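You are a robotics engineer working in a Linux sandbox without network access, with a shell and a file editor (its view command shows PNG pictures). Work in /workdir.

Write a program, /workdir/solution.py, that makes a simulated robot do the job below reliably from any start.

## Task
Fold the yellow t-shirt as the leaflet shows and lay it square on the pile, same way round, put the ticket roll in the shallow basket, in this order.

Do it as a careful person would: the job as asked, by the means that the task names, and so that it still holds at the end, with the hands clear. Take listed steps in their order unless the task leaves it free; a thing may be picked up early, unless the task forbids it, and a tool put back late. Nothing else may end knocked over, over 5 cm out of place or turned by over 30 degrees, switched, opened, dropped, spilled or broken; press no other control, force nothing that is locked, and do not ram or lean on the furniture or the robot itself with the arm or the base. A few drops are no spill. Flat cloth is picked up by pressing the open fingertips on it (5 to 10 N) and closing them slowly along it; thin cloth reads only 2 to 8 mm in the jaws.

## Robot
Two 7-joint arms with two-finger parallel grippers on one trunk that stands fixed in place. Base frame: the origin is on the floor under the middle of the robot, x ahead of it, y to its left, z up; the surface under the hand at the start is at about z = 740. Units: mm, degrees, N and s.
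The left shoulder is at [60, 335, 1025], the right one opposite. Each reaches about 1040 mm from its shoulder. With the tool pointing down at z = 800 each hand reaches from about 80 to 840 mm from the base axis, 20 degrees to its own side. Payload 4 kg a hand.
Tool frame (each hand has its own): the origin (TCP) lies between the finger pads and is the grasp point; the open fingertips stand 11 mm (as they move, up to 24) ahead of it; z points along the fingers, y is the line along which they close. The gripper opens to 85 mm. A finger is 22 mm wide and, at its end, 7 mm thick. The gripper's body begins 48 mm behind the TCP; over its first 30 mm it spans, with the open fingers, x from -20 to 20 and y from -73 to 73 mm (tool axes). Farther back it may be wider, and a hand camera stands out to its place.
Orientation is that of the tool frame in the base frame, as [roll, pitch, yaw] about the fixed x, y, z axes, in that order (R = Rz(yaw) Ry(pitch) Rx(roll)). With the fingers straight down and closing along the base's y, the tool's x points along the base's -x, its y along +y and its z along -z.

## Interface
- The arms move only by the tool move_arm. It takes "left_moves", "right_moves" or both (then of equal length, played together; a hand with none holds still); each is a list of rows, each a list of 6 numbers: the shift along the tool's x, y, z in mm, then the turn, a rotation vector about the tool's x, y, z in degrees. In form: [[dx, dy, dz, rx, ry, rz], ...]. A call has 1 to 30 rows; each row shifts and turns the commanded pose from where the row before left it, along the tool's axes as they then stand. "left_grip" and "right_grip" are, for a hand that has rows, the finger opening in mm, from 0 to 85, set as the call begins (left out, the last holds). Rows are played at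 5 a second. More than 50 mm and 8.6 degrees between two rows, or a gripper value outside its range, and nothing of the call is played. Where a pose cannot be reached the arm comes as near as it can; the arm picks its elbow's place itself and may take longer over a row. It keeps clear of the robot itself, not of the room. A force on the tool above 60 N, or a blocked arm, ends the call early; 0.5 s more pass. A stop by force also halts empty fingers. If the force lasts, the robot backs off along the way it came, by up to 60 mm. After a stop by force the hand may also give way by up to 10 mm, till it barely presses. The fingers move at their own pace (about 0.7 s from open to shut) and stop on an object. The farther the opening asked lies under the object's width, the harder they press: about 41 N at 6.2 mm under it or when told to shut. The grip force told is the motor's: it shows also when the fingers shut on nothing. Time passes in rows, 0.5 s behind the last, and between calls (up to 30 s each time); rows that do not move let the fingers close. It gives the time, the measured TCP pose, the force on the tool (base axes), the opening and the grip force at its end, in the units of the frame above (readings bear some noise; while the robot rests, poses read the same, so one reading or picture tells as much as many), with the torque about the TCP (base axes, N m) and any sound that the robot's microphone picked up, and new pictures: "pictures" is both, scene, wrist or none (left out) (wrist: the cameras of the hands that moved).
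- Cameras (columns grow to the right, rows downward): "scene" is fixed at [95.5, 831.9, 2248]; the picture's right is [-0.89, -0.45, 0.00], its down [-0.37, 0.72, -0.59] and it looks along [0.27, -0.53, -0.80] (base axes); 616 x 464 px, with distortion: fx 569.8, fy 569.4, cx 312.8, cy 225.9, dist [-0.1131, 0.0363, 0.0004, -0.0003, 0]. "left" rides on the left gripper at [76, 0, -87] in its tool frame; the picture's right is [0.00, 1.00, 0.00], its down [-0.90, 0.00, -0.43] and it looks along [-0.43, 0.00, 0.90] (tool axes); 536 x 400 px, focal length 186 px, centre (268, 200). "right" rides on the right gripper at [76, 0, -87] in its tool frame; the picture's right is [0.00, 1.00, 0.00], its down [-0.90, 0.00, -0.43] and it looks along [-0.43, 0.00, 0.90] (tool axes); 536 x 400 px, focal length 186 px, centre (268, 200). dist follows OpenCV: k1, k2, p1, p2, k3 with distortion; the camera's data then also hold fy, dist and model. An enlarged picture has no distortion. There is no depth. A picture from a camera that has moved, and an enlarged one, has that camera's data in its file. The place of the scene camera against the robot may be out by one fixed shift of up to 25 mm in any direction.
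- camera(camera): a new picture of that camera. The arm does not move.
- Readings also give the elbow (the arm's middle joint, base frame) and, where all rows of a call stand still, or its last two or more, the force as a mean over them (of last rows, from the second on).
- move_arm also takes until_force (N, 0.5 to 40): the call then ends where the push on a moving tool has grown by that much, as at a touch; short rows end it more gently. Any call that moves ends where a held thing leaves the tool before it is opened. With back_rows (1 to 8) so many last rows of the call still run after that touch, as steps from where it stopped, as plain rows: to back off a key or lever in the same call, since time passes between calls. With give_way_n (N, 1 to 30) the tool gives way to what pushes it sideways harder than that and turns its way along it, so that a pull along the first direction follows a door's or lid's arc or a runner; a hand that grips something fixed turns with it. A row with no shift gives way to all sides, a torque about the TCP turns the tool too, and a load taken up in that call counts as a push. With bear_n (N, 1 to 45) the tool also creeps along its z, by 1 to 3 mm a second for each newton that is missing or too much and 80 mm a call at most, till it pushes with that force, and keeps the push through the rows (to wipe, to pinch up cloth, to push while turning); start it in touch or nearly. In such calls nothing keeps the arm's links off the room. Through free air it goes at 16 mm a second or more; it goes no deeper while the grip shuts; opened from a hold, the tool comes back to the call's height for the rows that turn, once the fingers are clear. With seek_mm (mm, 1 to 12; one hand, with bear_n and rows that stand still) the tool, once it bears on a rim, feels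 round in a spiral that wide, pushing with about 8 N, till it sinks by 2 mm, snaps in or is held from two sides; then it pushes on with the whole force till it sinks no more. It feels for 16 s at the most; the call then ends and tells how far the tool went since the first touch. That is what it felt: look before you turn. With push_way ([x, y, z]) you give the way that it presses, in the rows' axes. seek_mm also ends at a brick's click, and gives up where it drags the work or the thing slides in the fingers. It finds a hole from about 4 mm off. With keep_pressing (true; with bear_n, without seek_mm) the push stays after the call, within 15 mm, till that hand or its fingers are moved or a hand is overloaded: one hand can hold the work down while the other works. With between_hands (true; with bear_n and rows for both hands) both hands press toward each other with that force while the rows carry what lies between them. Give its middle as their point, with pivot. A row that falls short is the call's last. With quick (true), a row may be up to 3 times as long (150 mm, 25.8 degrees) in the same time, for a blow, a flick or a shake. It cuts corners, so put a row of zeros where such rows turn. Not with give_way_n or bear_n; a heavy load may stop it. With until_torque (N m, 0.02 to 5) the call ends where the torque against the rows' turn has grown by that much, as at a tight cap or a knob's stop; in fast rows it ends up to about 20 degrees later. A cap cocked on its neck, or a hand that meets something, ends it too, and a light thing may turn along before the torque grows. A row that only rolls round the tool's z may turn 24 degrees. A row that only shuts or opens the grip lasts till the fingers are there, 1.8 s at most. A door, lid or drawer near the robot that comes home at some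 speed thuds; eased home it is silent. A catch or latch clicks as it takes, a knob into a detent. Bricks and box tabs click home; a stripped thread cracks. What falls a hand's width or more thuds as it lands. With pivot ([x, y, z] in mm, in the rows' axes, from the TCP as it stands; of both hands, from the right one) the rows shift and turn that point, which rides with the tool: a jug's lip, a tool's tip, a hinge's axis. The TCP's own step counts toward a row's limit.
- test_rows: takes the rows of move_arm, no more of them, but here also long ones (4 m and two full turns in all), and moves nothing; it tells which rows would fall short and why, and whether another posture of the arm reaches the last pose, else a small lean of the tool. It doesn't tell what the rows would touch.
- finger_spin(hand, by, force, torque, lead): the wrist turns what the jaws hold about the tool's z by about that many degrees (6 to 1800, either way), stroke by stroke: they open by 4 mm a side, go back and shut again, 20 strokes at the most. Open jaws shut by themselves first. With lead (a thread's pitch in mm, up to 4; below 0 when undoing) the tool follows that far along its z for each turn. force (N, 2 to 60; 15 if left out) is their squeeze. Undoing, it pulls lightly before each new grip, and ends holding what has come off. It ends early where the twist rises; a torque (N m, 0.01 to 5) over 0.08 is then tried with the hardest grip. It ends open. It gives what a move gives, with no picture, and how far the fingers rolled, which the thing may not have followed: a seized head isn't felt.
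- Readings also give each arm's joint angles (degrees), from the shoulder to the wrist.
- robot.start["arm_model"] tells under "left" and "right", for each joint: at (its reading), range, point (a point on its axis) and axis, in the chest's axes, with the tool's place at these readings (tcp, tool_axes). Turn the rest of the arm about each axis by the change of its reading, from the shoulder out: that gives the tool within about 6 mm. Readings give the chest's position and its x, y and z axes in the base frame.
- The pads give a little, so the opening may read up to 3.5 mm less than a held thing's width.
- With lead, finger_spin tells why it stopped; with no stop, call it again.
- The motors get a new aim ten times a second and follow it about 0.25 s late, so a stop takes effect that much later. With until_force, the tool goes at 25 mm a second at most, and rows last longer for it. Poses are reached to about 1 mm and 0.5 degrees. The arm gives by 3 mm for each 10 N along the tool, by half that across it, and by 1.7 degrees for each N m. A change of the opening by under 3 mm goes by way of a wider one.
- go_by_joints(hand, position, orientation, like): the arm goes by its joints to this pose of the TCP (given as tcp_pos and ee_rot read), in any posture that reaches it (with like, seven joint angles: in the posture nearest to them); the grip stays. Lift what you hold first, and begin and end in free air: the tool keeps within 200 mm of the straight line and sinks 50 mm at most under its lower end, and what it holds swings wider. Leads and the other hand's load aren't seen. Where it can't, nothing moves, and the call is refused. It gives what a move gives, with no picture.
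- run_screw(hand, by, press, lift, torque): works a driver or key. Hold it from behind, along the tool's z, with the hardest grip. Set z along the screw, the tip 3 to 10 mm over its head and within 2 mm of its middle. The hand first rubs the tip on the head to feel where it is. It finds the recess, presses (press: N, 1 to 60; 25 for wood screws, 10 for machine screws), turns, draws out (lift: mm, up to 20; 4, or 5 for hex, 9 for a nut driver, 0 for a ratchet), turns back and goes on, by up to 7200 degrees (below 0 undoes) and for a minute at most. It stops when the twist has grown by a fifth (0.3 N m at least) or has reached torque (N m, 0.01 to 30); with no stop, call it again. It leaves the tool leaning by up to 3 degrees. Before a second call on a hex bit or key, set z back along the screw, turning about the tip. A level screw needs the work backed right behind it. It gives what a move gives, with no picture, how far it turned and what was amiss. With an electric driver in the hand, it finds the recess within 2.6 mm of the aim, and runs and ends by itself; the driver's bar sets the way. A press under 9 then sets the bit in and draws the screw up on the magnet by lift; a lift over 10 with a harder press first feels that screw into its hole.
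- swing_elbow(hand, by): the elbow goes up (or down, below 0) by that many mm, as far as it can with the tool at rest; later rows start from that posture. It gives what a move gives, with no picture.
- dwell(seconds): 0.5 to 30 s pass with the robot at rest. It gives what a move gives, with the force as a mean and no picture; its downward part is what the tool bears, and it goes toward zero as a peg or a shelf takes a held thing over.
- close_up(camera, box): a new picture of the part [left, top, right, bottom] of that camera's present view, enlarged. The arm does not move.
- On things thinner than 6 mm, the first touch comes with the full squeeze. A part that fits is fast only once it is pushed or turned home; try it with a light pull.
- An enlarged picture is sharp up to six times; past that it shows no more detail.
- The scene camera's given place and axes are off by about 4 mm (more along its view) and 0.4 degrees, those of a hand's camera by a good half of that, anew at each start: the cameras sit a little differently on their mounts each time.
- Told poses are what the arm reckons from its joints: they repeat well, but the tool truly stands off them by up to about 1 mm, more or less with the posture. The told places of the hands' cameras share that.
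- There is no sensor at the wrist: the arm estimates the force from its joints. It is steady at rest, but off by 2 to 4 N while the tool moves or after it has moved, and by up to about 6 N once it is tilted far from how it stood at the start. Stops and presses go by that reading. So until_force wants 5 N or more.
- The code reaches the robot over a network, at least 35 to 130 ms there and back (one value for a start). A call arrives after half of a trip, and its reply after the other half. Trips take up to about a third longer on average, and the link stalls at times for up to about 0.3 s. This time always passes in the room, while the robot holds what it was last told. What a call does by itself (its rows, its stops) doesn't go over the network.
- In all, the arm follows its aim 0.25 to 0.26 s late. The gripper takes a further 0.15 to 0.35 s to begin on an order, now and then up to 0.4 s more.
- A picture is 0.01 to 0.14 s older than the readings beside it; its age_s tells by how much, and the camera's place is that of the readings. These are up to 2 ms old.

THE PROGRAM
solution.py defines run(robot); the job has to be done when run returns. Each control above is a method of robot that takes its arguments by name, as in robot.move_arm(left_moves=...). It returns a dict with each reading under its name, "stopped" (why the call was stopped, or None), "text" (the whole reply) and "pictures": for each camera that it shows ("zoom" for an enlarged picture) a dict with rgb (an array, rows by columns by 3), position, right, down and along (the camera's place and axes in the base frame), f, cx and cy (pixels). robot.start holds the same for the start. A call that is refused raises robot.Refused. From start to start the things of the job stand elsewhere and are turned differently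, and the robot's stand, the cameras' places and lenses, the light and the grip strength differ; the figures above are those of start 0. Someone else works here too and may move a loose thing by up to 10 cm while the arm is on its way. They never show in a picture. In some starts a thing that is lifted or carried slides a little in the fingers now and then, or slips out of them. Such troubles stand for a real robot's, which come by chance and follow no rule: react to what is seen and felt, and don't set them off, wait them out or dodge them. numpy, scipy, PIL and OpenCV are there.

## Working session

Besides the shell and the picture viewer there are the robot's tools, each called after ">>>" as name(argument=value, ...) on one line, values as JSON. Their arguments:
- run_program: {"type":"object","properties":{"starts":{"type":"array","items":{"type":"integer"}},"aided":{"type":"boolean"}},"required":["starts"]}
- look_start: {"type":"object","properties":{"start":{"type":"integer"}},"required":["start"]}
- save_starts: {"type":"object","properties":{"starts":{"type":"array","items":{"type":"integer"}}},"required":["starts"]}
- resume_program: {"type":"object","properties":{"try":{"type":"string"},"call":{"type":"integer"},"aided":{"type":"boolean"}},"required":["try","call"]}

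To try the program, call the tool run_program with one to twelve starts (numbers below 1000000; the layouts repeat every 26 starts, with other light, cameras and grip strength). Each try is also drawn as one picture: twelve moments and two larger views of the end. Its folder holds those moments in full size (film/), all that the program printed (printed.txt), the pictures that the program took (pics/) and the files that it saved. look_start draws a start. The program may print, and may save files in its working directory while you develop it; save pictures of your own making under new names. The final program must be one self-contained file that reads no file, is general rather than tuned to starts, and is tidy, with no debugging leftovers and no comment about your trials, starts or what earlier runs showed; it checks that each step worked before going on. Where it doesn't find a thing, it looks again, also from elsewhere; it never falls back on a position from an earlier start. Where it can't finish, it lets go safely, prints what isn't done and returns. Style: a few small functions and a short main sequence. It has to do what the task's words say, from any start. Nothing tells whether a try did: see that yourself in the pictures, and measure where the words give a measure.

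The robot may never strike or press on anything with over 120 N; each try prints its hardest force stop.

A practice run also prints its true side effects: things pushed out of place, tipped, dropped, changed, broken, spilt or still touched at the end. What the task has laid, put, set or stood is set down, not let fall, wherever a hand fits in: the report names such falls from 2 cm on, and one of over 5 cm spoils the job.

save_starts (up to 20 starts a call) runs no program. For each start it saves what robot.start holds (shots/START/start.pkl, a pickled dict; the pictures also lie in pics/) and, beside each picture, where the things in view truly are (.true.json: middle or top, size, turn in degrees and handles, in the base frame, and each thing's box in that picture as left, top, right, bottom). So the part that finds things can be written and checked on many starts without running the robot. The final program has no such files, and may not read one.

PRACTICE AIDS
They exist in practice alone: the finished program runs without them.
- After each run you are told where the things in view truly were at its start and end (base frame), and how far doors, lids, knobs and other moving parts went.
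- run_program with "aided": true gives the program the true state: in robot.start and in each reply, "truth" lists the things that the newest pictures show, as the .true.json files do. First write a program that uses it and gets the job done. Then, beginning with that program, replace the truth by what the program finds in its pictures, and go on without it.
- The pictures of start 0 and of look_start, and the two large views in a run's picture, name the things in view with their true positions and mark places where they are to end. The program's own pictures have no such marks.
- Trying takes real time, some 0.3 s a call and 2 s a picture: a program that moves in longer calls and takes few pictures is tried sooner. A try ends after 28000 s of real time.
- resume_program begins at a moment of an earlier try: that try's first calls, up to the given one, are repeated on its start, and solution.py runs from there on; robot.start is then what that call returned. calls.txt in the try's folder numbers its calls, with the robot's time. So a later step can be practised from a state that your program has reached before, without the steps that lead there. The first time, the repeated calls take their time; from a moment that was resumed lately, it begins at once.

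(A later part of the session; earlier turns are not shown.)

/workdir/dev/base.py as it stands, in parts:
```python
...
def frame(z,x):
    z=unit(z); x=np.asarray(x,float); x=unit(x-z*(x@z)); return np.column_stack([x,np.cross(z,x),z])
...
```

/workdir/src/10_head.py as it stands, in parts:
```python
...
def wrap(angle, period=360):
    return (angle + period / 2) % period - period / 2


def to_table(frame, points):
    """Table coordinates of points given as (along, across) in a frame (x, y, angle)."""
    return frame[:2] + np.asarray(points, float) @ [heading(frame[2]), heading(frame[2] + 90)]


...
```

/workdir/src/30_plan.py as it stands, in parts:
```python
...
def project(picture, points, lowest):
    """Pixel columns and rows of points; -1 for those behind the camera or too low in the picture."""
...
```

```bash
cd /workdir && cat src/70_fold.py src/80_roll.py src/90_main.py src/99_dev.py exp.py; grep '^56 ' runs/017_start19/log.txt | cut -c1-900
```

```text
# ---------------------------------------------------------------- folding

FOLDED = np.array([218, 180])
BITE = 32


def swing(arms, crease, flights, parts):
    """Carry a flap over its crease, a frame that points into the flap, slackly enough not to drag the rest.

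    A flight is the point that a hand holds, the length of cloth that the bends take up, and its last height and lean.
    """
    stops = []
    for part in parts:
        stop, leans = {}, {}
        for hand, (point, loss, height, lean) in flights.items():
            radius, along = to_frame(crease, point)
            travel = 2 * radius - loss
            stop[hand] = np.r_[to_table(crease, (radius - part * travel, along)),
                               travel * min(0.8 * part, 0.36, 0.9 * (1 - part)) + part * height + 3]
            leans[hand] = arms.pose[hand][4:] + min(1.3 * part, 1) * (lean - arms.pose[hand][4:])
        stops.append(carrying(arms, stop, leans=leans))
    carry(arms, *stops, step=32)


def fold_side(arms, site, seen, frame, side, distance):
    """Fold a sleeve and side over onto the back by their seams; the hand of that side takes the hem."""
    near, far = HANDS[::-side]
    cloth = free_cloth(site, seen, 8)
    along, across = (to_frame(frame, cloth) * [1, side]).T
    hem = end_of(cloth[along > 300], frame[2] + 45 * side, inset=18)[0]
    sleeve = cloth[np.argmin(along + 3 * abs(across - 190) + 20 * np.maximum(sample(seen.outside, cloth) + 12, 0))]
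    log("## fold_side", frame, side, distance, to_frame(frame, [sleeve, hem]).ravel())  # DEV
    crease = np.r_[to_table(frame, (0, side * distance)), frame[2] + side * 90]
    pinch(arms, {near: (sleeve, frame[2] + 155 * side), far: (hem, crease[2])}, BITE, leans={near: (8, 18 * side), far: (0, 0)})
    swing(arms, crease, {near: (sleeve, 62, 16, arms.pose[near][4:]), far: (hem, 14, 12, (0, 40 * side))}, (0.2, 0.45, 0.6, 0.8, 1))
    snap(arms, 'held')  # DEV
    release(arms, HANDS, width=BITE)


def inspect(arms, site, frame, size):
    """The box round the folded cloth, pointing as the frame does, if it is square and of about this size."""
    seen = site.look(arms)
    box = box_round(seen.cloth)
    box.frame[2] = frame[2] + wrap(box.frame[2] - frame[2], 180)
    box.cloth = seen.cloth
    hidden = max(site.edge - frame[0], 0)
    note("box", seen, box=box, fill=area(seen.cloth) / box.size.prod())  # DEV
    if np.any(abs(box.size + [hidden, 0] - size) > 40) or area(seen.cloth) < 0.8 * box.size.prod():
        raise Mishap("a fold did not come out square")
    return box


def fold_sides(arms, site, seen):
    """Fold both sides in and give the box round the strip that is left."""
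    frame = min((fit(seen, guess, BODY) for guess in (seen.hem.frame, site.spread)), key=lambda found: found[0])[1]
    fold_side(arms, site, seen, frame, 1, FOLDED[1] / 2)
    seen = site.look(arms)
    amiss, frame = fit(seen, frame, BODY[BODY[:, 1] < 60])
    along, across = to_frame(frame, rim_of(seen.cloth)).T
    crease = across[(across > 0) & (abs(along - 250) < 140)]
    note("side", seen, fit=(amiss, frame), crease=np.percentile(crease, [0, 50, 100]))  # DEV
    if amiss > 12 or abs(crease - FOLDED[1] / 2).max() > 45:
        raise Mishap("the first side did not fold over")
    fold_side(arms, site, seen, frame, -1, (1.5 * FOLDED[1] - crease.mean()) / 2)
    return inspect(arms, site, frame, [LENGTH, FOLDED[1]])


def far_corners(box, inset):
    return {hand: end_of(GRID[box.cloth], box.frame[2] + 45 * SIDE[hand], inset)[0] for hand in HANDS}


def collar_beyond(arms, crease):
    """How far the collar lies from the crease, as seen past the fingers while they hold the hem over it."""
    along, across = np.moveaxis(to_frame(crease, GRID), -1, 0)
    window = (abs(across) < 80) & (abs(along + FOLDED[0]) < 60)
    cloth = np.any([plan(arms.picture(hand), 4, lowest=1).yellow for hand in HANDS], 0)
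    cloth = grow(grow(cloth & window, -3), 3)
    return -np.sort(along[cloth])[20] if area(cloth) > 400 else FOLDED[0]


def fold_hem(arms, site, strip):
    """Fold the hem up to the collar, first drawing that onto the table if it hangs over. Gives the box round the result."""
    facing, points = strip.frame[2], far_corners(strip, 19)
    collar = to_table(strip.frame, (strip.size[0] / 2 - LENGTH, 0))
    pinch(arms, {hand: (point, facing + 90) for hand, point in points.items()}, 38, layers=3)
    if pull := max(site.edge + 5 - collar[0], 0):
        carry(arms, carrying(arms, {hand: np.r_[point + 0.55 * pull * heading(facing), pull + 15] for hand, point in points.items()}))
    crease = np.r_[collar + (pull + FOLDED[0] - 4) * heading(facing), facing]
    flights = {hand: (point + pull * heading(facing), 25, 30, (35, -10 * SIDE[hand])) for hand, point in points.items()}
    swing(arms, crease, flights, (0.3, 0.45, 0.6, 0.72))
    slid = (FOLDED[0] - 4 - collar_beyond(arms, crease)) * heading(facing)
    log("## slid", slid, "pull", pull)  # DEV
    swing(arms, crease + [*slid, 0], {hand: (point + slid, *rest) for hand, (point, *rest) in flights.items()}, (0.86, 1))
    snap(arms, "hem")  # DEV
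    release(arms, HANDS, away=-8 * heading(facing))
    return inspect(arms, site, crease, FOLDED)


def lay_on_pile(arms, site, folded):
    """Lift the shirt by its fold and lay it on the pile collar first, which turns it over."""
    facing = folded.frame[2]
    if DEV.turn == 0:
        pinch(arms, {hand: (point, facing + 90) for hand, point in far_corners(folded, 20).items()}, layers=8, leans=dict.fromkeys(HANDS, (-25, 0)))
    else:
        pinch(arms, {hand: (point, facing) for hand, point in far_corners(folded, 23).items()}, 46, layers=7, leans=APART)
    middle, span, _ = line_of(arms)
    pile = site.pile.frame
    turned = wrap(pile[2] - 180)
    high = FOLDED[0] + PILE_HEIGHT + 15
    lift = [abreast(middle - back * heading(facing), height, span, facing) for back, height in [(50, 90), (110, high)]]
    lay = [abreast(to_table(pile, (FOLDED[0] / 2 - 12 - back, 0)), height, span, turned)
           for back, height in [(215, high), (170, 200), (70, PILE_HEIGHT + 55), (0, PILE_HEIGHT + 16)]]
    carry(arms, *[carrying(arms, stop) for stop in lift],
          *[carrying(arms, stop, turn=turned - facing, leans=dict(left=(30, -8), right=(30, 8))) for stop in lay], step=32)
    snap(arms, "laid")  # DEV
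    release(arms, HANDS, away=10 * heading(pile[2]))
    arms.move({**hover("left", site.centre + [0, 170]), **hover("right", pile, 290)}, opening=85)
    picture = arms.picture("right", pile[:2] + [[-170, -170], [-170, 170], [170, 170], [170, -170]])
    note_pile(picture, site)  # DEV


def fold_and_stack(arms, site):
    for _ in range(8):
        try:
            return lay_on_pile(arms, site, fold_hem(arms, site, fold_sides(arms, site, spread_out(arms, site))))
        except Mishap as mishap:
            log("!! MISHAP", mishap)  # DEV
            lower(arms, site)
    raise Trouble("the shirt did not come out neatly folded")


# ---------------------------------------------------------------- the ticket roll

ROLL_GRASP_HEIGHT = 10


def reaching(hand, point, lean):
    """A pose with the finger pads round a roll at this point, leaning by so much, if possible away from the shoulder."""
    for swivel in (0, 15, -15, 30, -30, 45, -45, 60, -60):
        yaw = angle_of(point - SHOULDER[hand][:2]) + swivel
        pose = {hand: np.r_[point + 12 * np.sin(np.radians(lean)) * heading(yaw), ROLL_GRASP_HEIGHT, yaw, lean * heading(yaw)]}
        if arm_shape(hand, np.array([pose[hand], raised(pose, 100)[hand]]))[0].all():
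            return pose
    return None


def route(site):
    """The hand that takes the roll to the basket, and its poses at the roll, halfway and at the basket."""
    roll, basket = site.roll.frame[:2], site.basket.frame[:2]
    halfway = np.array([site.centre[0] + 40, 0.75 * roll[1] + 0.25 * basket[1]])
    for lean in range(24, 58, 3):
        for hand in HANDS[::-1]:
            if all(poses := [reaching(hand, point, lean) for point in (roll, halfway, basket)]):
                return hand, poses
    raise Trouble("no hand reaches both the ticket roll and the basket")


def move_roll(arms, hand, grasp, halfway, place):
    """Carry the roll low over the table and set it down in the middle of the basket."""
    arms.move(raised(grasp, 110), shifted(grasp, z=30), opening=80)
    if arms.move(grasp, step=5, until_force=8):
        arms.grip([hand], ROLL_WIDTH - 8)
    if abs(arms.width(hand) - ROLL_WIDTH) < 6 and arms.move(
            shifted(grasp, z=20), raised(grasp, 85), raised(halfway, 85), raised(place, 85), shifted(place, z=BASKET_FLOOR + 12)):
        arms.move(shifted(place, z=BASKET_FLOOR - 3), step=3, until_force=6)
    arms.grip([hand], 80)
    arms.move(shifted({hand: arms.pose[hand]}, z=35), raised({hand: arms.pose[hand]}, 100))


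def put_roll_away(arms, site):
    """Put the roll in the basket, looking afresh each time, until it is seen lying there."""
    for _ in range(6):
        site.roll = site.roll or search(arms, "right", find_roll, "ticket roll", site.pile.frame[:2] + [150, 0])
        hand = route(site)[0]
        other = HANDS[hand == "left"]
        arms.move(hover(other, (400, 620 * SIDE[other])))
        site.basket = locate(arms, hand, find_basket, "basket", site.basket)
        if (inside := find_roll(site.basket.picture)) and np.all(abs(to_frame(site.basket.frame, inside.frame[:2])) < BASKET_SIZE / 2):
            return
        site.roll = locate(arms, hand, find_roll, "ticket roll", site.roll)
        log("## roll", site.roll.frame, site.roll.size)  # DEV
        arms.relief = site.relief(without=[site.roll, site.basket])
        if route(site)[0] == hand:
            move_roll(arms, hand, *route(site)[1])
    raise Trouble("the ticket roll could not be put in the basket")


# ---------------------------------------------------------------- the job

def run(robot):
    arms = Arms(robot)
    undone = ["the shirt is not folded on the pile", "the ticket roll is not in the basket"]
    try:
        site = Site(arms)
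        take_from_basket(arms, site)
        fold_and_stack(arms, site)
        undone.pop(0)
        put_roll_away(arms, site)
    except (Trouble, robot.Refused) as trouble:
        log(traceback.format_exc())  # DEV
        print(f"Not done: {' and '.join(undone)} ({trouble}).")


# ================= development only
import os, pickle, time, sys, traceback
np.set_printoptions(precision=1, suppress=True, linewidth=200)
DEV = SimpleNamespace(n=0, t0=time.time(), site=None, k=0, maxlooks=99, turn=0, lifted=0, limit=2700)
def log(*a): print(*a, file=open('log.txt', 'a'))
def show(name, seen, lines=(), pts=()):
    a, b = (seen.views + seen.views)[:2]; w = (a.seen * 1. + b.seen)[..., None]
    im = ((a.rgb * 1. + b.rgb) / np.maximum(w, 1)).astype('u1')[:, :, ::-1]
    im = cv2.resize(np.clip(im * (170 / max(np.percentile(im[a.seen], 75), 1)), 0, 255).astype('u1'), None, fx=2, fy=2)
    P = lambda p: np.round(np.asarray(p) - ORIGIN + .5).astype(np.int32)
    for c in cv2.findContours(seen.cloth.astype('u1'), 0, 1)[0]: cv2.polylines(im, [c * 2], True, (0, 0, 0), 1)
    for l, c in lines: cv2.polylines(im, [P(l)], True, c, 1)
    for p in pts: cv2.circle(im, tuple(map(int, P(p))), 4, (255, 0, 255), -1)
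    c = GRID[seen.cloth].mean(0); y = int(np.clip(c[1] + 1000, 330, 1670)); x = int(DEV.site.edge - 200)
    cv2.imwrite(name + '.png', im[y - 330:y + 330, x:x + 520].transpose(1, 0, 2)[::-1, ::-1])
def note(name, seen, **k):
    DEV.k += 1; n = f'n{DEV.n:03d}_{name}'; lines = []
    if 'hem' in k: k['hem'] = (k['hem'].amiss, getattr(k['hem'], 'frame', None))
    log('##', n, 'area', area(seen.cloth), 'print', seen.print_shown, {a: (round(b[0], 3), b[1]) if isinstance(b, tuple) else (b.frame, b.size) if hasattr(b, 'frame') else b for a, b in k.items()})
    for (a, b), c in zip(k.items(), [(0, 200, 0), (0, 0, 255), (255, 0, 0)]):
        if isinstance(b, tuple) and b[1] is not None: lines += [(to_table(b[1], OUTLINE), c)]
        elif hasattr(b, 'frame'): lines.append((corners_of(b), c))
    show(n, seen, lines)
    pickle.dump(dict(pictures=seen.pictures, k=k, site={a: getattr(DEV.site, a) for a in ('basket', 'pile', 'roll', 'edge', 'leaflet')}), open(n + '.pkl', 'wb'))
    if DEV.k >= DEV.maxlooks: raise StopIteration
def note_pile(picture, site):
    v = plan(picture, PILE_HEIGHT + 8)
    note('pile', SimpleNamespace(cloth=blobs(v.yellow, 500)[0], views=[v], pictures=[picture], print_shown=area(v.pink)), pile=site.pile)
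_update = Site.update
def update(self):
    DEV.site = self; _update(self)
    log('## site', self.basket.frame, self.pile.frame, self.pile.size, self.roll and self.roll.frame, self.edge, self.leaflet, 'spread', self.spread)
Site.update = update
def load_site(f):
    d = pickle.load(open(f, 'rb')); s = Site.__new__(Site); s.__dict__.update(d['site']); s.update(); return s, d
def resume(robot, f):
    r = robot.camera(camera='left'); p = dict(r['pictures']); r = robot.camera(camera='right'); p.update(r['pictures']); robot.start = {**robot.dwell(seconds=0.5), 'pictures': p}
    arms = Arms(robot); site, _ = load_site('/workdir/runs/' + f); arms.relief = site.relief(); return arms, site
def snap(arms, name):
    ims = [arms.picture(h)['rgb'][90:400, 100:436, ::-1] for h in HANDS]
    cv2.imwrite(f'n{DEV.n:03d}_{name}.png', np.hstack(ims))
def ticket(n):
    for i in range(99):
        try: os.mkdir(f'/tmp/tk_{n}_{i}'); return i
        except FileExistsError: pass
class Rec:
    def __init__(s, r): s.r = r; s.start = r.start; s.Refused = r.Refused
    def __getattr__(s, name):
        def f(**k):
            if time.time() - DEV.t0 > DEV.limit: raise StopIteration
            n = getattr(s.r, name)(**k); DEV.n += 1
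            who = '>'.join(x.name for x in traceback.extract_stack()[-5:-1] if x.name not in ('move', 'run', 'picture', '<module>'))
            if name == 'move_arm':
                log(f"{DEV.n} [{time.time()-DEV.t0:.0f}|{n['clock']}] {who}", *[f"{h[0]}{np.round(n[h+'_tcp_pos']).astype(int)}{np.round(DEV.arms_measure(n, h)[3:]).astype(int)} F{np.round(n[h+'_ft_force']).astype(int)} w{n[h+'_grip_width']}" for h in HANDS if h + '_moves' in k], n['stopped'] or '', f'GUARD {DEV.lifted:.0f}' * bool(DEV.lifted),
                    *['!! ' + l[:200] for l in n['text'].split('\n') if not l.startswith(('left_', 'right_', 'clock', 'chest')) and 'joints allow' not in l and l])
            DEV.lifted = 0
            print(DEV.n, *[np.round(n[h + k]).astype(int).tolist() for h in HANDS for k in ('_joint angles', '_elbow') if h + k in n], file=open('joints.txt', 'a'))
            for t in n.get('truth', []):
                if t['name'] == 'yellow t-shirt' and t['own_corners'] != getattr(DEV, 'tc', 0): DEV.tc = t['own_corners']; log('   truth', np.array(t['own_corners'], int).tolist(), t['neck'], t['lies_open'], t['top_z'])
            return n
        return f
def _measure(n, h):
    a = Arms.__new__(Arms); a.reply = n; return a.measured(h)
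DEV.arms_measure = _measure
_run = run
def run(robot):
    try: (experiment if 'experiment' in globals() else _run)(Rec(robot))
    except StopIteration: pass
    except Exception: log(traceback.format_exc()); print(traceback.format_exc()[-400:])
def experiment(robot):
    DEV.turn = 1
    arms, site = resume(robot, '011_start19/n066_spread.pkl')
    lay_on_pile(arms, site, fold_hem(arms, site, fold_sides(arms, site, site.look(arms))))
56 [617|217.1] experiment>lay_on_pile>carry l[ 393 -181  822][ 68  35 -14] F[ 1  0 -1] w6.8 r[ 340 -327  823][-112    0   12] F[ 0 -1  1] w6.8   !! left hand out of reach, approached as far as the arm can: row 7 (row 7: the arm would meet the robot's body; short by 10.0 mm and 1.0 degrees)
```

```bash
cd /workdir && ls runs | tail -12 && ls runs/017_start19 runs/017_start19/film | head -70 && cat dev/mock.py dev/mockhooks.py mockall.sh | head -230
```

```text
011_start0
011_start1
011_start19
011_start5
011_start6
011_start8
012_start19
013_start19
014_start19
015_start19
016_start19
017_start19
runs/017_start19:
calls.txt
film
film.png
joints.txt
log.txt
n014_held.png
n019_side.pkl
n019_side.png
n026_held.png
n031_box.pkl
n031_box.png
n043_hem.png
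n048_box.pkl
n048_box.png
pics
printed.txt
solution.py

runs/017_start19/film:
00_131s.png
01_138s.png
02_146s.png
03_146s.png
04_158s.png
05_168s.png
06_179s.png
07_189s.png
08_201s.png
09_201s.png
10_214s.png
11_217s.png
"""Kinematic mock: real arm model, ideal shirt drawn as flat polygons. usage: mock.py start [...]"""
import sys,os,json,time; sys.path[:0]=['/workdir','/workdir/dev']
import numpy as np,cv2,kin,solution as S
from scipy.spatial.transform import Rotation as Rot
from scipy.spatial.distance import cdist
LAY={0:((460,148,-102),(451,-505,196),(785,-459),290,(654,-108,-10)),1:((486,384,-90),(489,-315,188),(735,-332),290,(750,60,6)),
5:((523,93,-121),(541,-553,210),(743,-547),340,(800,-200,0)),6:((629,359,-117),(582,-335,183),(780,-265),390,(844,78,12)),8:((540,227,-89),(481,-388,215),(705,-381),290,(756,-95,5)),
9:((459,107,-97),(458,-502,168),(563,-680),290,(750,-190,-10)),12:((627,152,-55),(570,-680,190),(779,-462),390,(860,-230,0)),15:((399,735,-106),(392,-100,188),(719,-46),240,(642,391,-5)),
17:((464,391,-108),(430,-425,180),(617,-170),290,(711,90,2)),18:((488,194,-112),(435,-590,184),(756,-443),290,(729,-166,2)),19:((481,459,-99),(464,-292,157),(748,-164),290,(713,166,16)),21:((454,466,-62),(441,-305,186),(634,-263),290,(672,111,2))}
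def rect(f,a,b): return S.to_table(np.array(f,float),np.array([[1,1],[1,-1],[-1,-1],[-1,1]])*[a/2,b/2])
def disc(c,r): return np.array([c+r*S.heading(a) for a in range(0,360,20)])
class Mock(kin.Dry):
    def __init__(s,i):
        s.L=LAY[i]; s.shirt=None; s.gap=1e9; s.bad=[]; s.roll=np.array(s.L[2],float); s.extra=[]; super().__init__(i)
        for h in S.HANDS: s.start['pictures'][h]=s.render(h)
    def read(s,text=''):
        d=super().read(text); pts=[]
        for h,a in s.arm.items():
            d[h+'_ft_force']=[0,0,0]
        if len(s.bad)>1: raise StopIteration
        if text: s.bad.append(text.strip()+f'@{S.DEV.n+1}')
        return d
    def move_arm(s,**k):
        hs=[h for h in S.HANDS if h+'_moves' in k]; n=len(k[hs[0]+'_moves']); assert 0<n<=30
        for h in hs:
            r=np.array(k[h+'_moves']); q=3 if k.get('quick') else 1; assert len(r)==n and np.linalg.norm(r[:,:3],axis=1).max()<=50*q and np.linalg.norm(r[:,3:],axis=1).max()<=8.6*q,(np.linalg.norm(r[:,:3],axis=1).max(),np.linalg.norm(r[:,3:],axis=1).max())
        json.dumps(k)
        for i in range(n):
            d=super().move_arm(**{**k,**{h+'_moves':k[h+'_moves'][i:i+1] for h in hs}}); s.t-=.7
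            pts=[]
            for h,a in s.arm.items():
                p,R,P,_=a.fk(a.q); t=p+24*R[:,2]
                pts.append([t-b*R[:,2] for b in(15,70,130,200,270,334)]+[t-115*R[:,2]+75*R[:,0],t-185*R[:,2]+55*R[:,0]]+[P[5]+f*(P[3]-P[5]) for f in(.25,.5,.75,1)]+[P[3]+f*(P[1]-P[3]) for f in(.2,.4,.6)])
            g=(cdist(*pts)-S.GIRTH-S.GIRTH[:,None]).min()
            if g<s.gap: s.gap=g; s.gapat=S.DEV.n+1
            if d['text']: break
            if 'until_force' in k and len(hs)==2 and np.linalg.norm(np.subtract(d['left_tcp_pos'],d['right_tcp_pos']))>s.taut: d['stopped']='force'; break
        s.t+=.7
        return d
    def render(s,h,box=None):
        a=s.arm[h]; p,R,_,_=a.fk(a.q); c=dict(position=p+R@[76,0,-87],right=R[:,1],down=R@[-.9025,0,-.4307],along=R@[-.4307,0,.9025],f=185.6,cx=268.,cy=200.)
        if box:
            assert box[2]>box[0]+8 and box[3]>box[1]+8
            k=min(536/(box[2]-box[0]),400/(box[3]-box[1])); c.update(f=185.6*k,cx=268+k*(268-(box[0]+box[2])/2),cy=200+k*(200-(box[1]+box[3])/2))
        im=np.full((400,536,3),80,'u1')
        def poly(P,z,col):
            d=np.c_[P,np.full(len(P),740+z)]-c['position']; w=np.maximum(d@c['along'],20)
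            cv2.fillPoly(im,[(np.c_[d@c['right']/w*c['f']+c['cx']-.5,d@c['down']/w*c['f']+c['cy']-.5]*16).astype('i4')],col,shift=4)
        B,P,r,e,l=s.L; Y=(180,140,30); K=(200,90,120)
        for x in range(e+50,e+700,100):
            for y in range(int(P[1])-250,B[1]+200,100): poly(rect((x,y,0),100,100),0,(180,178,170))
        for y in(-133,0,133): poly(rect(np.r_[S.to_table(np.array(l,float),(44,y)),l[2]],60,50),68,Y)
        poly(rect(B,236,206),60,(40,70,130)); poly(disc(s.roll,26),26,K)
        for f,z in [(P,36)]+s.extra:
            poly(rect(f,218,180),z,Y); poly(disc(S.to_table(np.array(f,float),(18,0)),30),z,K); poly(rect(np.r_[S.to_table(np.array(f,float),(65,0)),f[2]],30,8),z,(220,220,220))
        if s.shirt is None: poly(disc(np.array(B[:2]),65),20,Y); poly(disc(S.to_table(np.array(B,float),(-75,-12)),22),20,Y)
        else:
            for q in s.shirt: poly(np.maximum(q,[e,-9999]),4,Y)
        c['rgb']=im; return c
    def camera(s,camera): return {**s.read(),'pictures':{camera:s.render(camera)}}
    def close_up(s,camera,box): return {**s.read(),'pictures':{'zoom':s.render(camera,box)}}
os.makedirs('/tmp/mock'+os.environ.get('M',''),exist_ok=True); os.chdir('/tmp/mock'+os.environ.get('M',''))
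orig={}
def after(name,fn):
    if not hasattr(S,name): return
    f=orig.setdefault(name,getattr(S,name))
    def g(*a,**k): r=f(*a,**k); fn(*a,**k); return r
    setattr(S,name,g)
for i in map(int,sys.argv[1:] or LAY):
    os.system('rm -f log.txt n*.png n*.pkl'); m=Mock(i); S.DEV.n=S.DEV.k=0; m.stage=0; m.taut=490
    exec(open('/workdir/dev/mockhooks.py').read())
    t=time.process_time(); S.run(m); os.system(f'cp log.txt /tmp/mocklog{i}.txt'); print(i,'calls',S.DEV.n,'time',round(m.t),'gap',round(m.gap),'@',m.gapat,m.bad,'spread',S.DEV.site.spread,'cpu',round(time.process_time()-t))
def h_trail(arms,site,hand):
    e=arms.pose[hand][:2]; d=S.unit(site.centre-e); m.shirt=[S.to_table(np.r_[e,S.angle_of(d)],[(-10,0),(100,70),(250,80),(400,0),(250,-60),(80,-50)])]
def h_lay(arms,site,*a,**k):
    mid,span,f=S.line_of(arms); m.stage+=1; m.taut=420
    if m.stage==1: m.shirt=[S.to_table(np.r_[mid,f],[(-20,160),(-20,-160),(200,-120),(290,40),(200,80)])]
    else: m.shirt=[S.to_table(np.r_[mid,f],[(-20,160),(-20,-160),(50,-150),(320,-150),(320,150),(50,150)])]
def h_hem(arms,site,*a,**k): m.frame=site.spread+[-5,3,1]; m.shirt=[S.to_table(m.frame,S.OUTLINE)]
after('trail',h_trail); after('lay_lowest_far',h_lay); after('lay_by_hem',h_hem)

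def h_side(arms,site,seen,frame,side,d):
    m.frame=frame; m.shirt=[S.to_table(frame,np.minimum(S.OUTLINE,[999,90]))] if side==1 else [rect(np.r_[S.to_table(frame,(212,0)),frame[2]],424,180)]
def h_fold(arms,pts,crease,angles,layers,leans):
    if layers==4 and 180 in angles: m.shirt=[rect(np.r_[S.to_table(crease,(-105,0)),crease[2]],218,180)]
def h_pile(*a): m.shirt=[]
def h_roll(arms,hand,*a): m.roll=a[-1][hand][:2]
after('fold_side',h_side); after('swing',h_fold); after('lay_on_pile',h_pile); after('move_roll',h_roll)
S.collar_beyond=lambda *a:214
if 'resume(' in open('/workdir/exp.py').read() and hasattr(S,'experiment'): m.shirt=[S.to_table(np.array([290,11,15.4]),S.OUTLINE)]
#!/bin/bash
cd /workdir; export OMP_NUM_THREADS=1 OPENBLAS_NUM_THREADS=1
(M=b python3 dev/mock.py 0 1 5 6 8 9 & python3 dev/mock.py 12 15 17 18 19 21; wait) 2>&1 | cut -c1-300 | tail -30
```

```bash
cd /workdir && cat runs/017_start19/log.txt | cut -c1-260 | tail -50; cat dev/ex.py dev/ed.py lg build.sh
```

```text
35 [221|181.8] fold_hem>pinch>press l[668 195 766][11  0  0] F[-2  0  5] w38.4 r[698  58 768][27  8  4] F[2 0 8] w38.4  
36 [232|183.3] fold_hem>pinch>grip l[668 193 768][11  1 -1] F[-1 -3  6] w3.7 r[697  60 769][27  8  4] F[0 2 7] w3.7  
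   truth [[684, 170, 754], [704, 75, 747], [383, -20, 769], [339, 136, 761]] [294.0, 15.0, 742.0] 0.52 779.0
37 [246|185.2] experiment>fold_hem>carry l[668 200 781][12  0 -9] F[ 0 -2  0] w3.7 r[700  55 779][27  3 12] F[0 0 0] w3.7  
   truth [[685, 172, 764], [704, 73, 758], [385, -19, 769], [339, 136, 761]] [295.0, 15.0, 742.0] 0.52 779.0
38 [273|188.6] fold_hem>swing>carry l[414 147 875][12 24 -3] F[ 0 -2 -1] w3.7 r[435   5 876][27 33  9] F[0 2 2] w3.7  
   truth [[438, 123, 864], [449, 22, 858], [385, -19, 769], [339, 137, 760]] [295.0, 15.0, 742.0] 0.3 875.0
   truth [[438, 123, 864], [450, 22, 858], [385, -19, 769], [339, 137, 760]] [295.0, 15.0, 742.0] 0.3 875.0
## slid [-4.6 -1. ] pull 0.7910883436774725
41 [303|190.8] fold_hem>swing>carry l[319 124 797][11 12  3] F[-1 -2  0] w3.7 r[334 -16 796][26 27  9] F[0 1 3] w3.7  
   truth [[340, 103, 783], [347, 1, 777], [360, -24, 748], [311, 131, 750]] [284.0, 8.0, 742.0] 0.26 794.0
   truth [[339, 103, 783], [347, 1, 777], [360, -25, 748], [311, 131, 750]] [284.0, 8.0, 741.0] 0.26 794.0
44 [331|192.5] fold_hem>release>grip l[320 125 797][11 12  3] F[-1 -1  0] w35.7 r[334 -17 796][26 27  9] F[1 1 3] w36.4  
   truth [[338, 84, 783], [338, 16, 776], [360, -24, 750], [312, 131, 752]] [284.0, 8.0, 741.0] 0.26 797.0
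45 [345|193.7] experiment>fold_hem>release l[291 121 897][11 12  3] F[-1 -1  0] w35.7 r[299 -22 894][27 27  9] F[-1  1  1] w36.4  
   truth [[334, 82, 784], [280, -13, 747], [360, -24, 750], [312, 131, 751]] [284.0, 8.0, 742.0] 0.26 804.0
46 [359|196.4] fold_hem>inspect>look l[ 421  238 1114][0 9 0] F[-1  0  0] w85.3 r[ 420 -102 1115][0 9 0] F[ 0  0 -1] w85.3  
   truth [[334, 82, 784], [280, -13, 745], [360, -24, 750], [312, 131, 751]] [284.0, 8.0, 742.0] 0.26 804.0
## n048_box area 37684.0 print 0.0 {'box': (array([367.5,  48.8,  12.5]), array([214.2, 201.4])), 'fill': np.float64(0.8731668345743253)}
49 [374|200.9] lay_on_pile>pinch>press l[428 147 796][102   2  -9] F[-1 -1 -1] w46.2 r[466  -6 795][-78  -2   9] F[0 1 0] w45.9  
   truth [[335, 82, 784], [280, -13, 745], [360, -24, 750], [312, 131, 752]] [284.0, 8.0, 742.0] 0.27 804.0
50 [390|201.9] lay_on_pile>pinch>press l[428 146 774][102   2  -9] F[-2 -1  1] w46.2 r[466  -5 774][-78  -2   9] F[2 1 1] w45.9  
   truth [[334, 82, 784], [281, -12, 745], [360, -25, 750], [314, 131, 752]] [284.0, 8.0, 742.0] 0.26 805.0
51 [404|202.7] lay_on_pile>pinch>press l[428 146 772][102   2  -9] F[-1 -1  1] w46.2 r[466  -5 772][-78  -2   9] F[2 1 1] w45.9  
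   truth [[334, 82, 784], [281, -12, 745], [360, -25, 750], [315, 131, 752]] [284.0, 8.0, 742.0] 0.26 805.0
52 [416|203.5] lay_on_pile>pinch>press l[428 146 770][102   2  -9] F[-1 -1  3] w46.2 r[466  -5 770][-78  -2   9] F[0 0 4] w45.9  
   truth [[335, 82, 784], [281, -12, 745], [360, -24, 750], [315, 131, 752]] [284.0, 8.0, 742.0] 0.26 805.0
53 [428|204.2] lay_on_pile>pinch>press l[428 146 770][102   2  -9] F[-1 -1  4] w46.2 r[466  -5 770][-78  -2   9] F[0 0 5] w46.2  
54 [466|206.4] lay_on_pile>pinch>grip l[429 146 770][102   2  -9] F[-3  0  7] w7.1 r[467  -4 772][-78  -2   9] F[0 1 6] w7.1  
   truth [[346, 85, 787], [296, -8, 745], [373, -22, 750], [332, 136, 751]] [296.0, 12.0, 742.0] 0.24 805.0
55 [572|214.1] experiment>lay_on_pile>carry l[ 526 -237  941][68 29 -9] F[ 1 -2  0] w6.8 r[ 469 -383  941][-112   27   10] F[0 2 1] w6.8  
   truth [[540, -253, 783], [493, -342, 783], [496, -370, 808], [549, -226, 814]] [565.0, -343.0, 783.0] 0.13 948.0
56 [617|217.1] experiment>lay_on_pile>carry l[ 393 -181  822][ 68  35 -14] F[ 1  0 -1] w6.8 r[ 340 -327  823][-112    0   12] F[ 0 -1  1] w6.8   !! left hand out of reach, approached as far as the arm can: row 7 (row 7: the arm would meet the robot's body; sho
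   truth [[529, -253, 785], [485, -345, 786], [445, -349, 806], [511, -215, 803]] [527.0, -333.0, 783.0] 0.25 826.0
Traceback (most recent call last):
  File "solution.py", line 1047, in run
    try: (experiment if 'experiment' in globals() else _run)(Rec(robot))
         ~~~~~~~~~~~~~~~~~~~~~~~~~~~~~~~~~~~~~~~~~~~~~~~~~~~^^^^^^^^^^^^
  File "solution.py", line 1053, in experiment
    lay_on_pile(arms, site, fold_hem(arms, site, fold_sides(arms, site, site.look(arms))))
    ~~~~~~~~~~~^^^^^^^^^^^^^^^^^^^^^^^^^^^^^^^^^^^^^^^^^^^^^^^^^^^^^^^^^^^^^^^^^^^^^^^^^^^
  File "solution.py", line 890, in lay_on_pile
    carry(arms, *[carrying(arms, stop) for stop in lift],
    ~~~~~^^^^^^^^^^^^^^^^^^^^^^^^^^^^^^^^^^^^^^^^^^^^^^^^
  File "solution.py", line 620, in carry
    raise Mishap("the cloth slipped or the hands were stopped")
<run_path>.Mishap: the cloth slipped or the hands were stopped

"""ex.py run [cols]: montage of an experiment: held snaps and raw crops of looks"""
import sys,glob,pickle,cv2,numpy as np,os
sys.path.insert(0,'/workdir'); cols=int(sys.argv[2]) if len(sys.argv)>2 else 4; pat=sys.argv[3] if len(sys.argv)>3 else 'n*.png'; ims=[]; W=int(sys.argv[4]) if len(sys.argv)>4 else 340
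def add(im,t):
    k=min(W/im.shape[1],W/im.shape[0]); im=cv2.resize(im,None,fx=k,fy=k,interpolation=cv2.INTER_AREA)[:W,:W]; b=np.zeros((W,W,3),'u1'); b[:im.shape[0],:im.shape[1]]=im; cv2.putText(b,t,(3,14),0,.5,(0,0,255),1); ims.append(b)
for f in sorted(glob.glob(f'/workdir/runs/{sys.argv[1]}*/'+pat)):
    t=f.split('start')[-1][:-4].replace('/n',':')
    if 'flat' in t: continue
    if os.path.exists(f[:-3]+'pkl'):
        for p in pickle.load(open(f[:-3]+'pkl','rb'))['pictures'][:int(os.environ.get('V',2))]:
            im=p['rgb'].astype(int); y=(im[...,2]<.55*im[...,1])&(im[...,0]>im[...,1]); n,l,st,c=cv2.connectedComponentsWithStats(y.astype('u1')); i=1+st[1:,4].argmax(); x,yy,w,h=st[i,:4]; s=max(w,h)//2+12; cx,cy=x+w//2,yy+h//2
            add(p['rgb'][max(cy-s,0):cy+s,max(cx-s,0):cx+s,::-1],t)
    else:
        im=cv2.imread(f); add(im[:,:im.shape[1]//2],t); add(im[:,im.shape[1]//2:],t)
while len(ims)%cols: ims.append(ims[0]*0)
cv2.imwrite('/workdir/pics/m.png',np.vstack([np.hstack(ims[i:i+cols]) for i in range(0,len(ims),cols)]))
def sub(f,a,b,n=1):
    f='/workdir/src/'+f if '/' not in f else f
    s=open(f).read(); assert a in s,(f,a); open(f,'w').write(s.replace(a,b) if n==0 else s.replace(a,b,n))
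def cut(f,a,b,new):
    f='/workdir/src/'+f if '/' not in f else f
    s=open(f).read(); i=s.index(a); j=s.index(b,i+1) if b else len(s); open(f,'w').write(s[:i]+new+s[j:])
#!/bin/bash
# lg run|file from to [width]
f=/workdir/runs/$1/log.txt; [ -f "$1" ] && f=$1
awk -v a=$2 -v b=$3 '/^[0-9]+ /{n=$1} n>=a&&n<=b' $f | head -70 | sed 's/array//g; s/np.float[0-9]*//g; s/  */ /g; s/\[ /[/g; s/the force on the tool//; s/\.0\([],]\)/\1/g; s/, /,/g; s/!! stops so far.*//; s/[a-z_]*>\([a-z_]*>[a-z_]*\)/\1/; s/F\[0 0 0\]//g' | cut -c1-${4:-190}
#!/bin/bash
# ./build.sh [exp.py]  -> dev build ; ./build.sh final -> clean build
cd /workdir
if [ "$1" = final ]; then cat src/[1-8]*.py src/90_main.py | grep -v '# DEV$' > solution.py
else cat src/*.py $1 > solution.py; fi
python3 -m py_compile solution.py
```

```bash
cd /workdir && V=1 python3 dev/ex.py 017 4 'n*.png' 330
```

```text
(no output)
```

View /workdir/runs/017_start19/film.png

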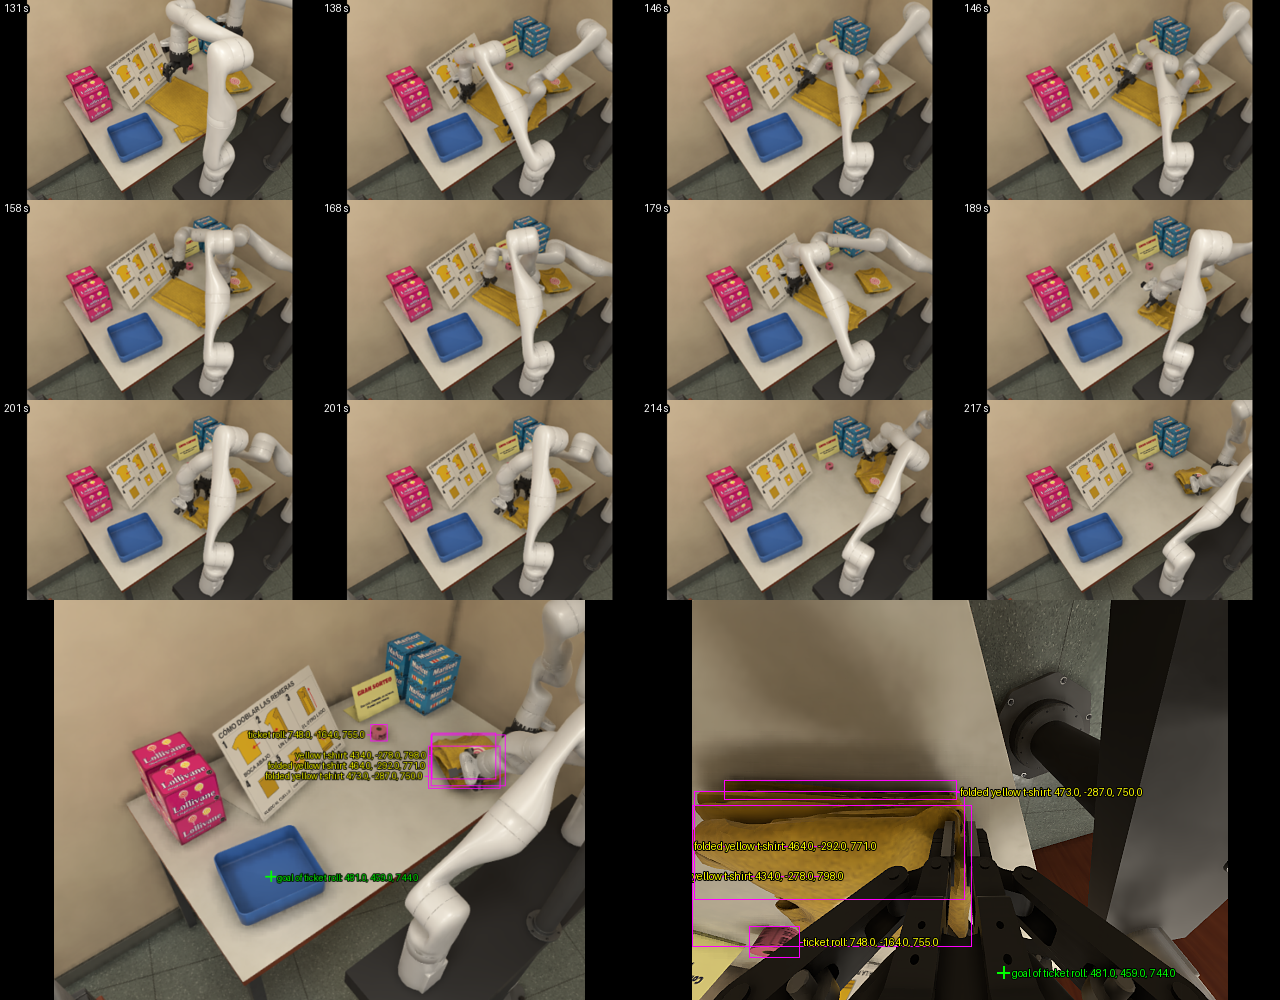

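View /workdir/pics/m.png

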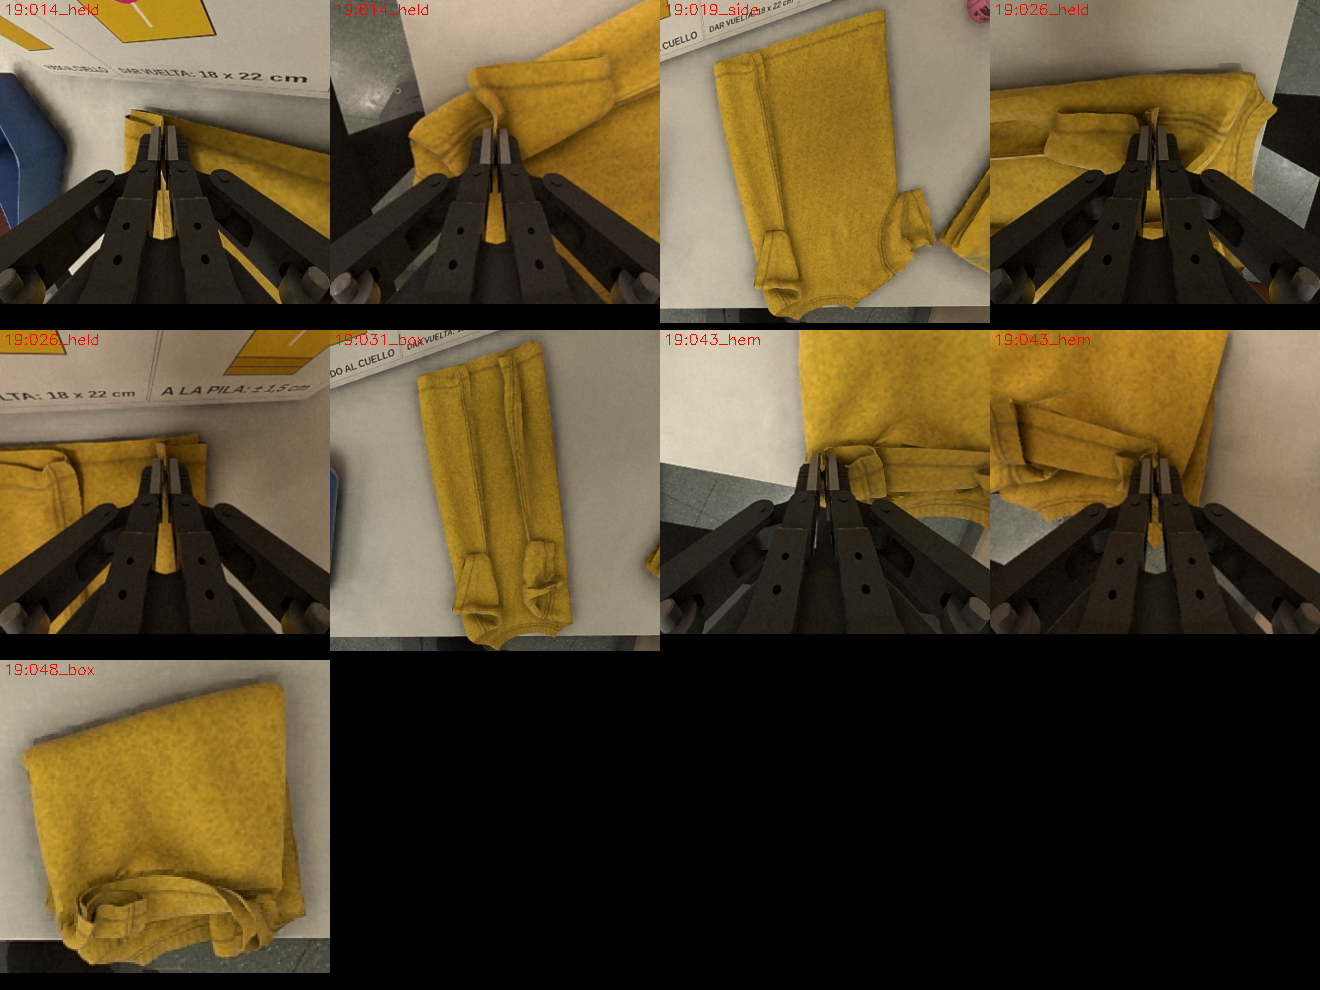

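```bash
cd /workdir && ls start0/pics shots | head -20; python3 - <<'E'
import json,glob
f=sorted(glob.glob('/workdir/shots/0/pics/*scene*.true.json'))[0]
d=json.load(open(f))
for t in (d if isinstance(d,list) else d.get('things',d)):
    if 'shirt' in t['name']: print(json.dumps(t)[:900])
E
./lg 017_start19 5 34 200
```

```text
shots:
0
1
10
11
12
13
14
15
16
17
18
19
2
20
21
22
23
24
25
{"name": "yellow t-shirt", "centre": [469.0, 145.0, 782.0], "corners": [[377.0, 191.0, 746.0], [431.0, 55.0, 761.0], [557.0, 114.0, 805.0], [478.0, 245.0, 752.0]], "top_z": 867.0, "own_corners": [[444.0, 116.0, 746.0], [467.0, 170.0, 745.0], [464.0, 233.0, 745.0], [504.0, 85.0, 745.0]], "lies_open": 0.18, "neck": [469.0, 191.0, 796.0], "box": [273, 285, 331, 348]}
{"name": "folded yellow t-shirt", "centre": [451.0, -505.0, 771.0], "size": [189.0, 229.0, 21.0], "yaw": -74.0, "tilt": 0, "foot_top_z": [761.0, 782.0], "box": [359, 145, 424, 190]}
{"name": "folded yellow t-shirt", "centre": [460.0, -493.0, 750.0], "size": [189.0, 229.0, 21.0], "yaw": -76.0, "tilt": 0, "foot_top_z": [738.0, 762.0], "box": [356, 157, 418, 195]}
7 [14|138.4] pinch>press l[652 257 786][14 0 0] F[-1 -1 0] w32.3 r[306 217 786][79 3 18] F[-1 1 2] w32.3 
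8 [19|139.4] pinch>press l[653 257 766][14 0 0] F[-2 0 3] w32.3 r[306 217 766][79 3 18] F[-1 0 4] w32.3 
 truth [[651,274,741],[736,-27,742],[403,-162,753],[309,269,749]] [290,11,742] 0.96 767.0
9 [25|140.2] pinch>press l[654 257 765][14 0 0] F[-3 0 5] w32.3 r[306 217 766][78 4 18] F[-1 -1 6] w32.3 
10 [29|140.9] pinch>press l[653 257 765][14 0 0] F[-2 0 5] w32.3 r[307 218 766][78 4 18] F[-1 -1 7] w32.3 
11 [46|143.3] pinch>grip l[654 256 766][13 1 0] F[-1 -1 5] w2.7 r[308 219 767][78 4 18] F[1 -1 8] w2.7 
 truth [[656,257,743],[735,-22,746],[405,-159,754],[304,267,748]] [289,17,742] 0.95 766.0
12 [71|146.3] swing>carry l[672 158 776][14 3 39] F[-1 -2 1] w2.4 r[338 84 784][79 3 18] F[0 1 1] w2.7 
 truth [[675,173,758],[735,-21,746],[405,-159,754],[331,131,763]] [288,13,742] 0.75 775.0
 truth [[675,173,759],[735,-21,746],[405,-159,754],[331,131,763]] [288,13,742] 0.75 775.0
15 [85|147.9] release>grip l[672 158 785][14 3 39] F[0 -2 0] w31.6 r[338 84 784][79 3 18] F[-1 -1 0] w31.6 
 truth [[674,169,764],[734,-20,746],[405,-159,754],[329,135,761]] [288,13,742] 0.75 774.0
16 [91|149.9] fold_side>release l[655 140 877][14 3 39] F[-1 -2 0] w31.6 r[323 75 882][79 3 18] F[0 1 -1] w31.6 
 truth [[678,164,753],[734,-20,746],[405,-159,754],[329,135,761]] [288,13,742] 0.75 774.0
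17 [94|153.4] fold_sides>look l[421 238 1114][0 9 0] F[1 -2 1] w85.3 r[420 -102 1115][0 9 0] F[0 1 1] w85.3 
## n019_side area 111548.0 print 0.0 {'fit': ((5.693),([285.2,15.4,15.6])),'crease': ([98. ,100.3,102.8])}
## fold_side [285.2 15.4 15.6] -1 84.8110344989764 [83. -188.8 409.7 -137.4]
20 [101|158.1] pinch>press l[413 -137 787][-80 4 -18] F[-1 0 0] w31.6 r[713 -9 785][15 6 2] F[0 2 0] w32.0 
21 [107|159.1] pinch>press l[414 -137 767][-80 4 -18] F[-2 0 4] w31.6 r[713 -9 766][15 6 2] F[0 2 4] w32.3 
 truth [[678,164,753],[735,-20,742],[406,-159,754],[329,135,761]] [288,13,742] 0.75 774.0
22 [111|159.8] pinch>press l[414 -138 767][-80 4 -18] F[-2 0 7] w31.6 r[714 -8 766][15 6 2] F[0 3 6] w32.3 
 truth [[678,164,753],[736,-20,742],[406,-159,753],[329,135,761]] [288,13,742] 0.75 774.0
23 [152|165.6] pinch>grip l[416 -138 768][-80 4 -18] F[0 0 7] w2.7 r[713 -6 767][16 6 2] F[-1 1 6] w4.8 
 truth [[684,154,753],[726,-4,741],[419,-157,754],[335,136,761]] [289,15,742] 0.73 774.0
24 [174|168.5] swing>carry l[376 4 783][-80 3 -18]  w2.7 r[684 83 777][15 18 -9] F[1 1 2] w3.1 
 truth [[684,156,754],[702,81,755],[379,-15,769],[335,136,761]] [290,15,742] 0.53 777.0
 truth [[684,156,754],[702,82,756],[379,-15,769],[335,136,761]] [290,15,742] 0.53 777.0
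27 [187|170.1] release>grip l[376 4 783][-80 3 -18]  w32.0 r[684 84 781][15 18 -9] F[1 2 1] w32.0 
 truth [[684,156,753],[698,83,760],[379,-19,768],[335,136,761]] [290,15,742] 0.54 778.0
28 [195|172] fold_side>release l[360 14 881][-80 3 -18] F[-1 0 -1] w32.0 r[661 88 878][15 18 -9] F[2 1 2] w32.0 
 truth [[684,156,753],[698,84,757],[379,-20,769],[335,136,761]] [290,15,742] 0.54 779.0
29 [197|175.1] inspect>look l[421 238 1114][0 9 0] F[-1 -1 -2] w85.3 r[420 -103 1114][0 9 0] F[0 1 0] w85.3 
## n031_box area 79536.0 print 0.0 {'box': (([489.2,76.4,11.8]),([445.5,200.7])),'fill': (0.8893978312071211)}
32 [206|179.2] pinch>press l[668 196 788][11 0 0] F[-1 -1 -1] w38.4 r[697 57 786][26 8 4] F[2 0 1] w38.1 
33 [212|180.2] pinch>press l[668 196 767][11 0 0] F[0 0 2] w38.4 r[698 58 768][26 8 4] F[0 0 6] w38.4 
 truth [[685,156,751],[698,85,746],[379,-20,769],[335,136,761]] [290,15,742] 0.54 779.0
34 [216|181] pinch>press l[668 196 767][11 0 0] F[-1 0 4] w38.4 r[698 58 768][26 8 4] F[0 0 7] w38.4 
```

```bash
cd /workdir && cat > dev/pv.py <<'E'
"""pv.py height cols pkl...: enlarged plan views with a 50 mm grid, turned to the cloth's box"""
import sys,pickle,cv2,numpy as np,os
sys.path.insert(0,'/workdir'); import solution as S
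h=float(sys.argv[1]); cols=int(sys.argv[2]); ims=[]; K=float(os.environ.get('K',1.1)); L=int(os.environ.get('L',150)); Wd=int(os.environ.get('W',140))
for f in sys.argv[3:]:
    d=pickle.load(open(f,'rb')); k=d['k']; b=k.get('pile') or k.get('box'); fr=b.frame.copy(); fr[2]=S.wrap(fr[2],180)
    for p in d['pictures'][:int(os.environ.get('V',2))]:
        a,c=np.meshgrid(np.arange(L,-L,-1/K),np.arange(Wd,-Wd,-1/K),indexing='ij')
        P=np.dstack([S.to_table(fr,np.dstack([a,c])),np.full(a.shape,740+h+(42 if 'pile' in k else 0))])
        u,v=S.project(p,P,9); im=cv2.remap(np.ascontiguousarray(p['rgb'][...,::-1]),u,v,cv2.INTER_LINEAR)
        q=lambda a,c:(int((Wd-c)*K),int((L-a)*K))
        cv2.rectangle(im,q(111 if L<200 else 212,92),q(-111 if L<200 else -212,-92),(255,0,0),1)
        cv2.putText(im,f.split('runs/')[-1].replace('_start',':')[:-4],(2,12),0,.45,(0,0,255),1); ims.append(im)
while len(ims)%cols: ims.append(ims[0]*0)
cv2.imwrite('/workdir/pics/m.png',np.vstack([np.hstack(ims[i:i+cols]) for i in range(0,len(ims),cols)]))
E
L=240 python3 dev/pv.py 10 4 runs/017_start19/n031_box.pkl runs/017_start19/n048_box.pkl
```

```text
(no output)
```

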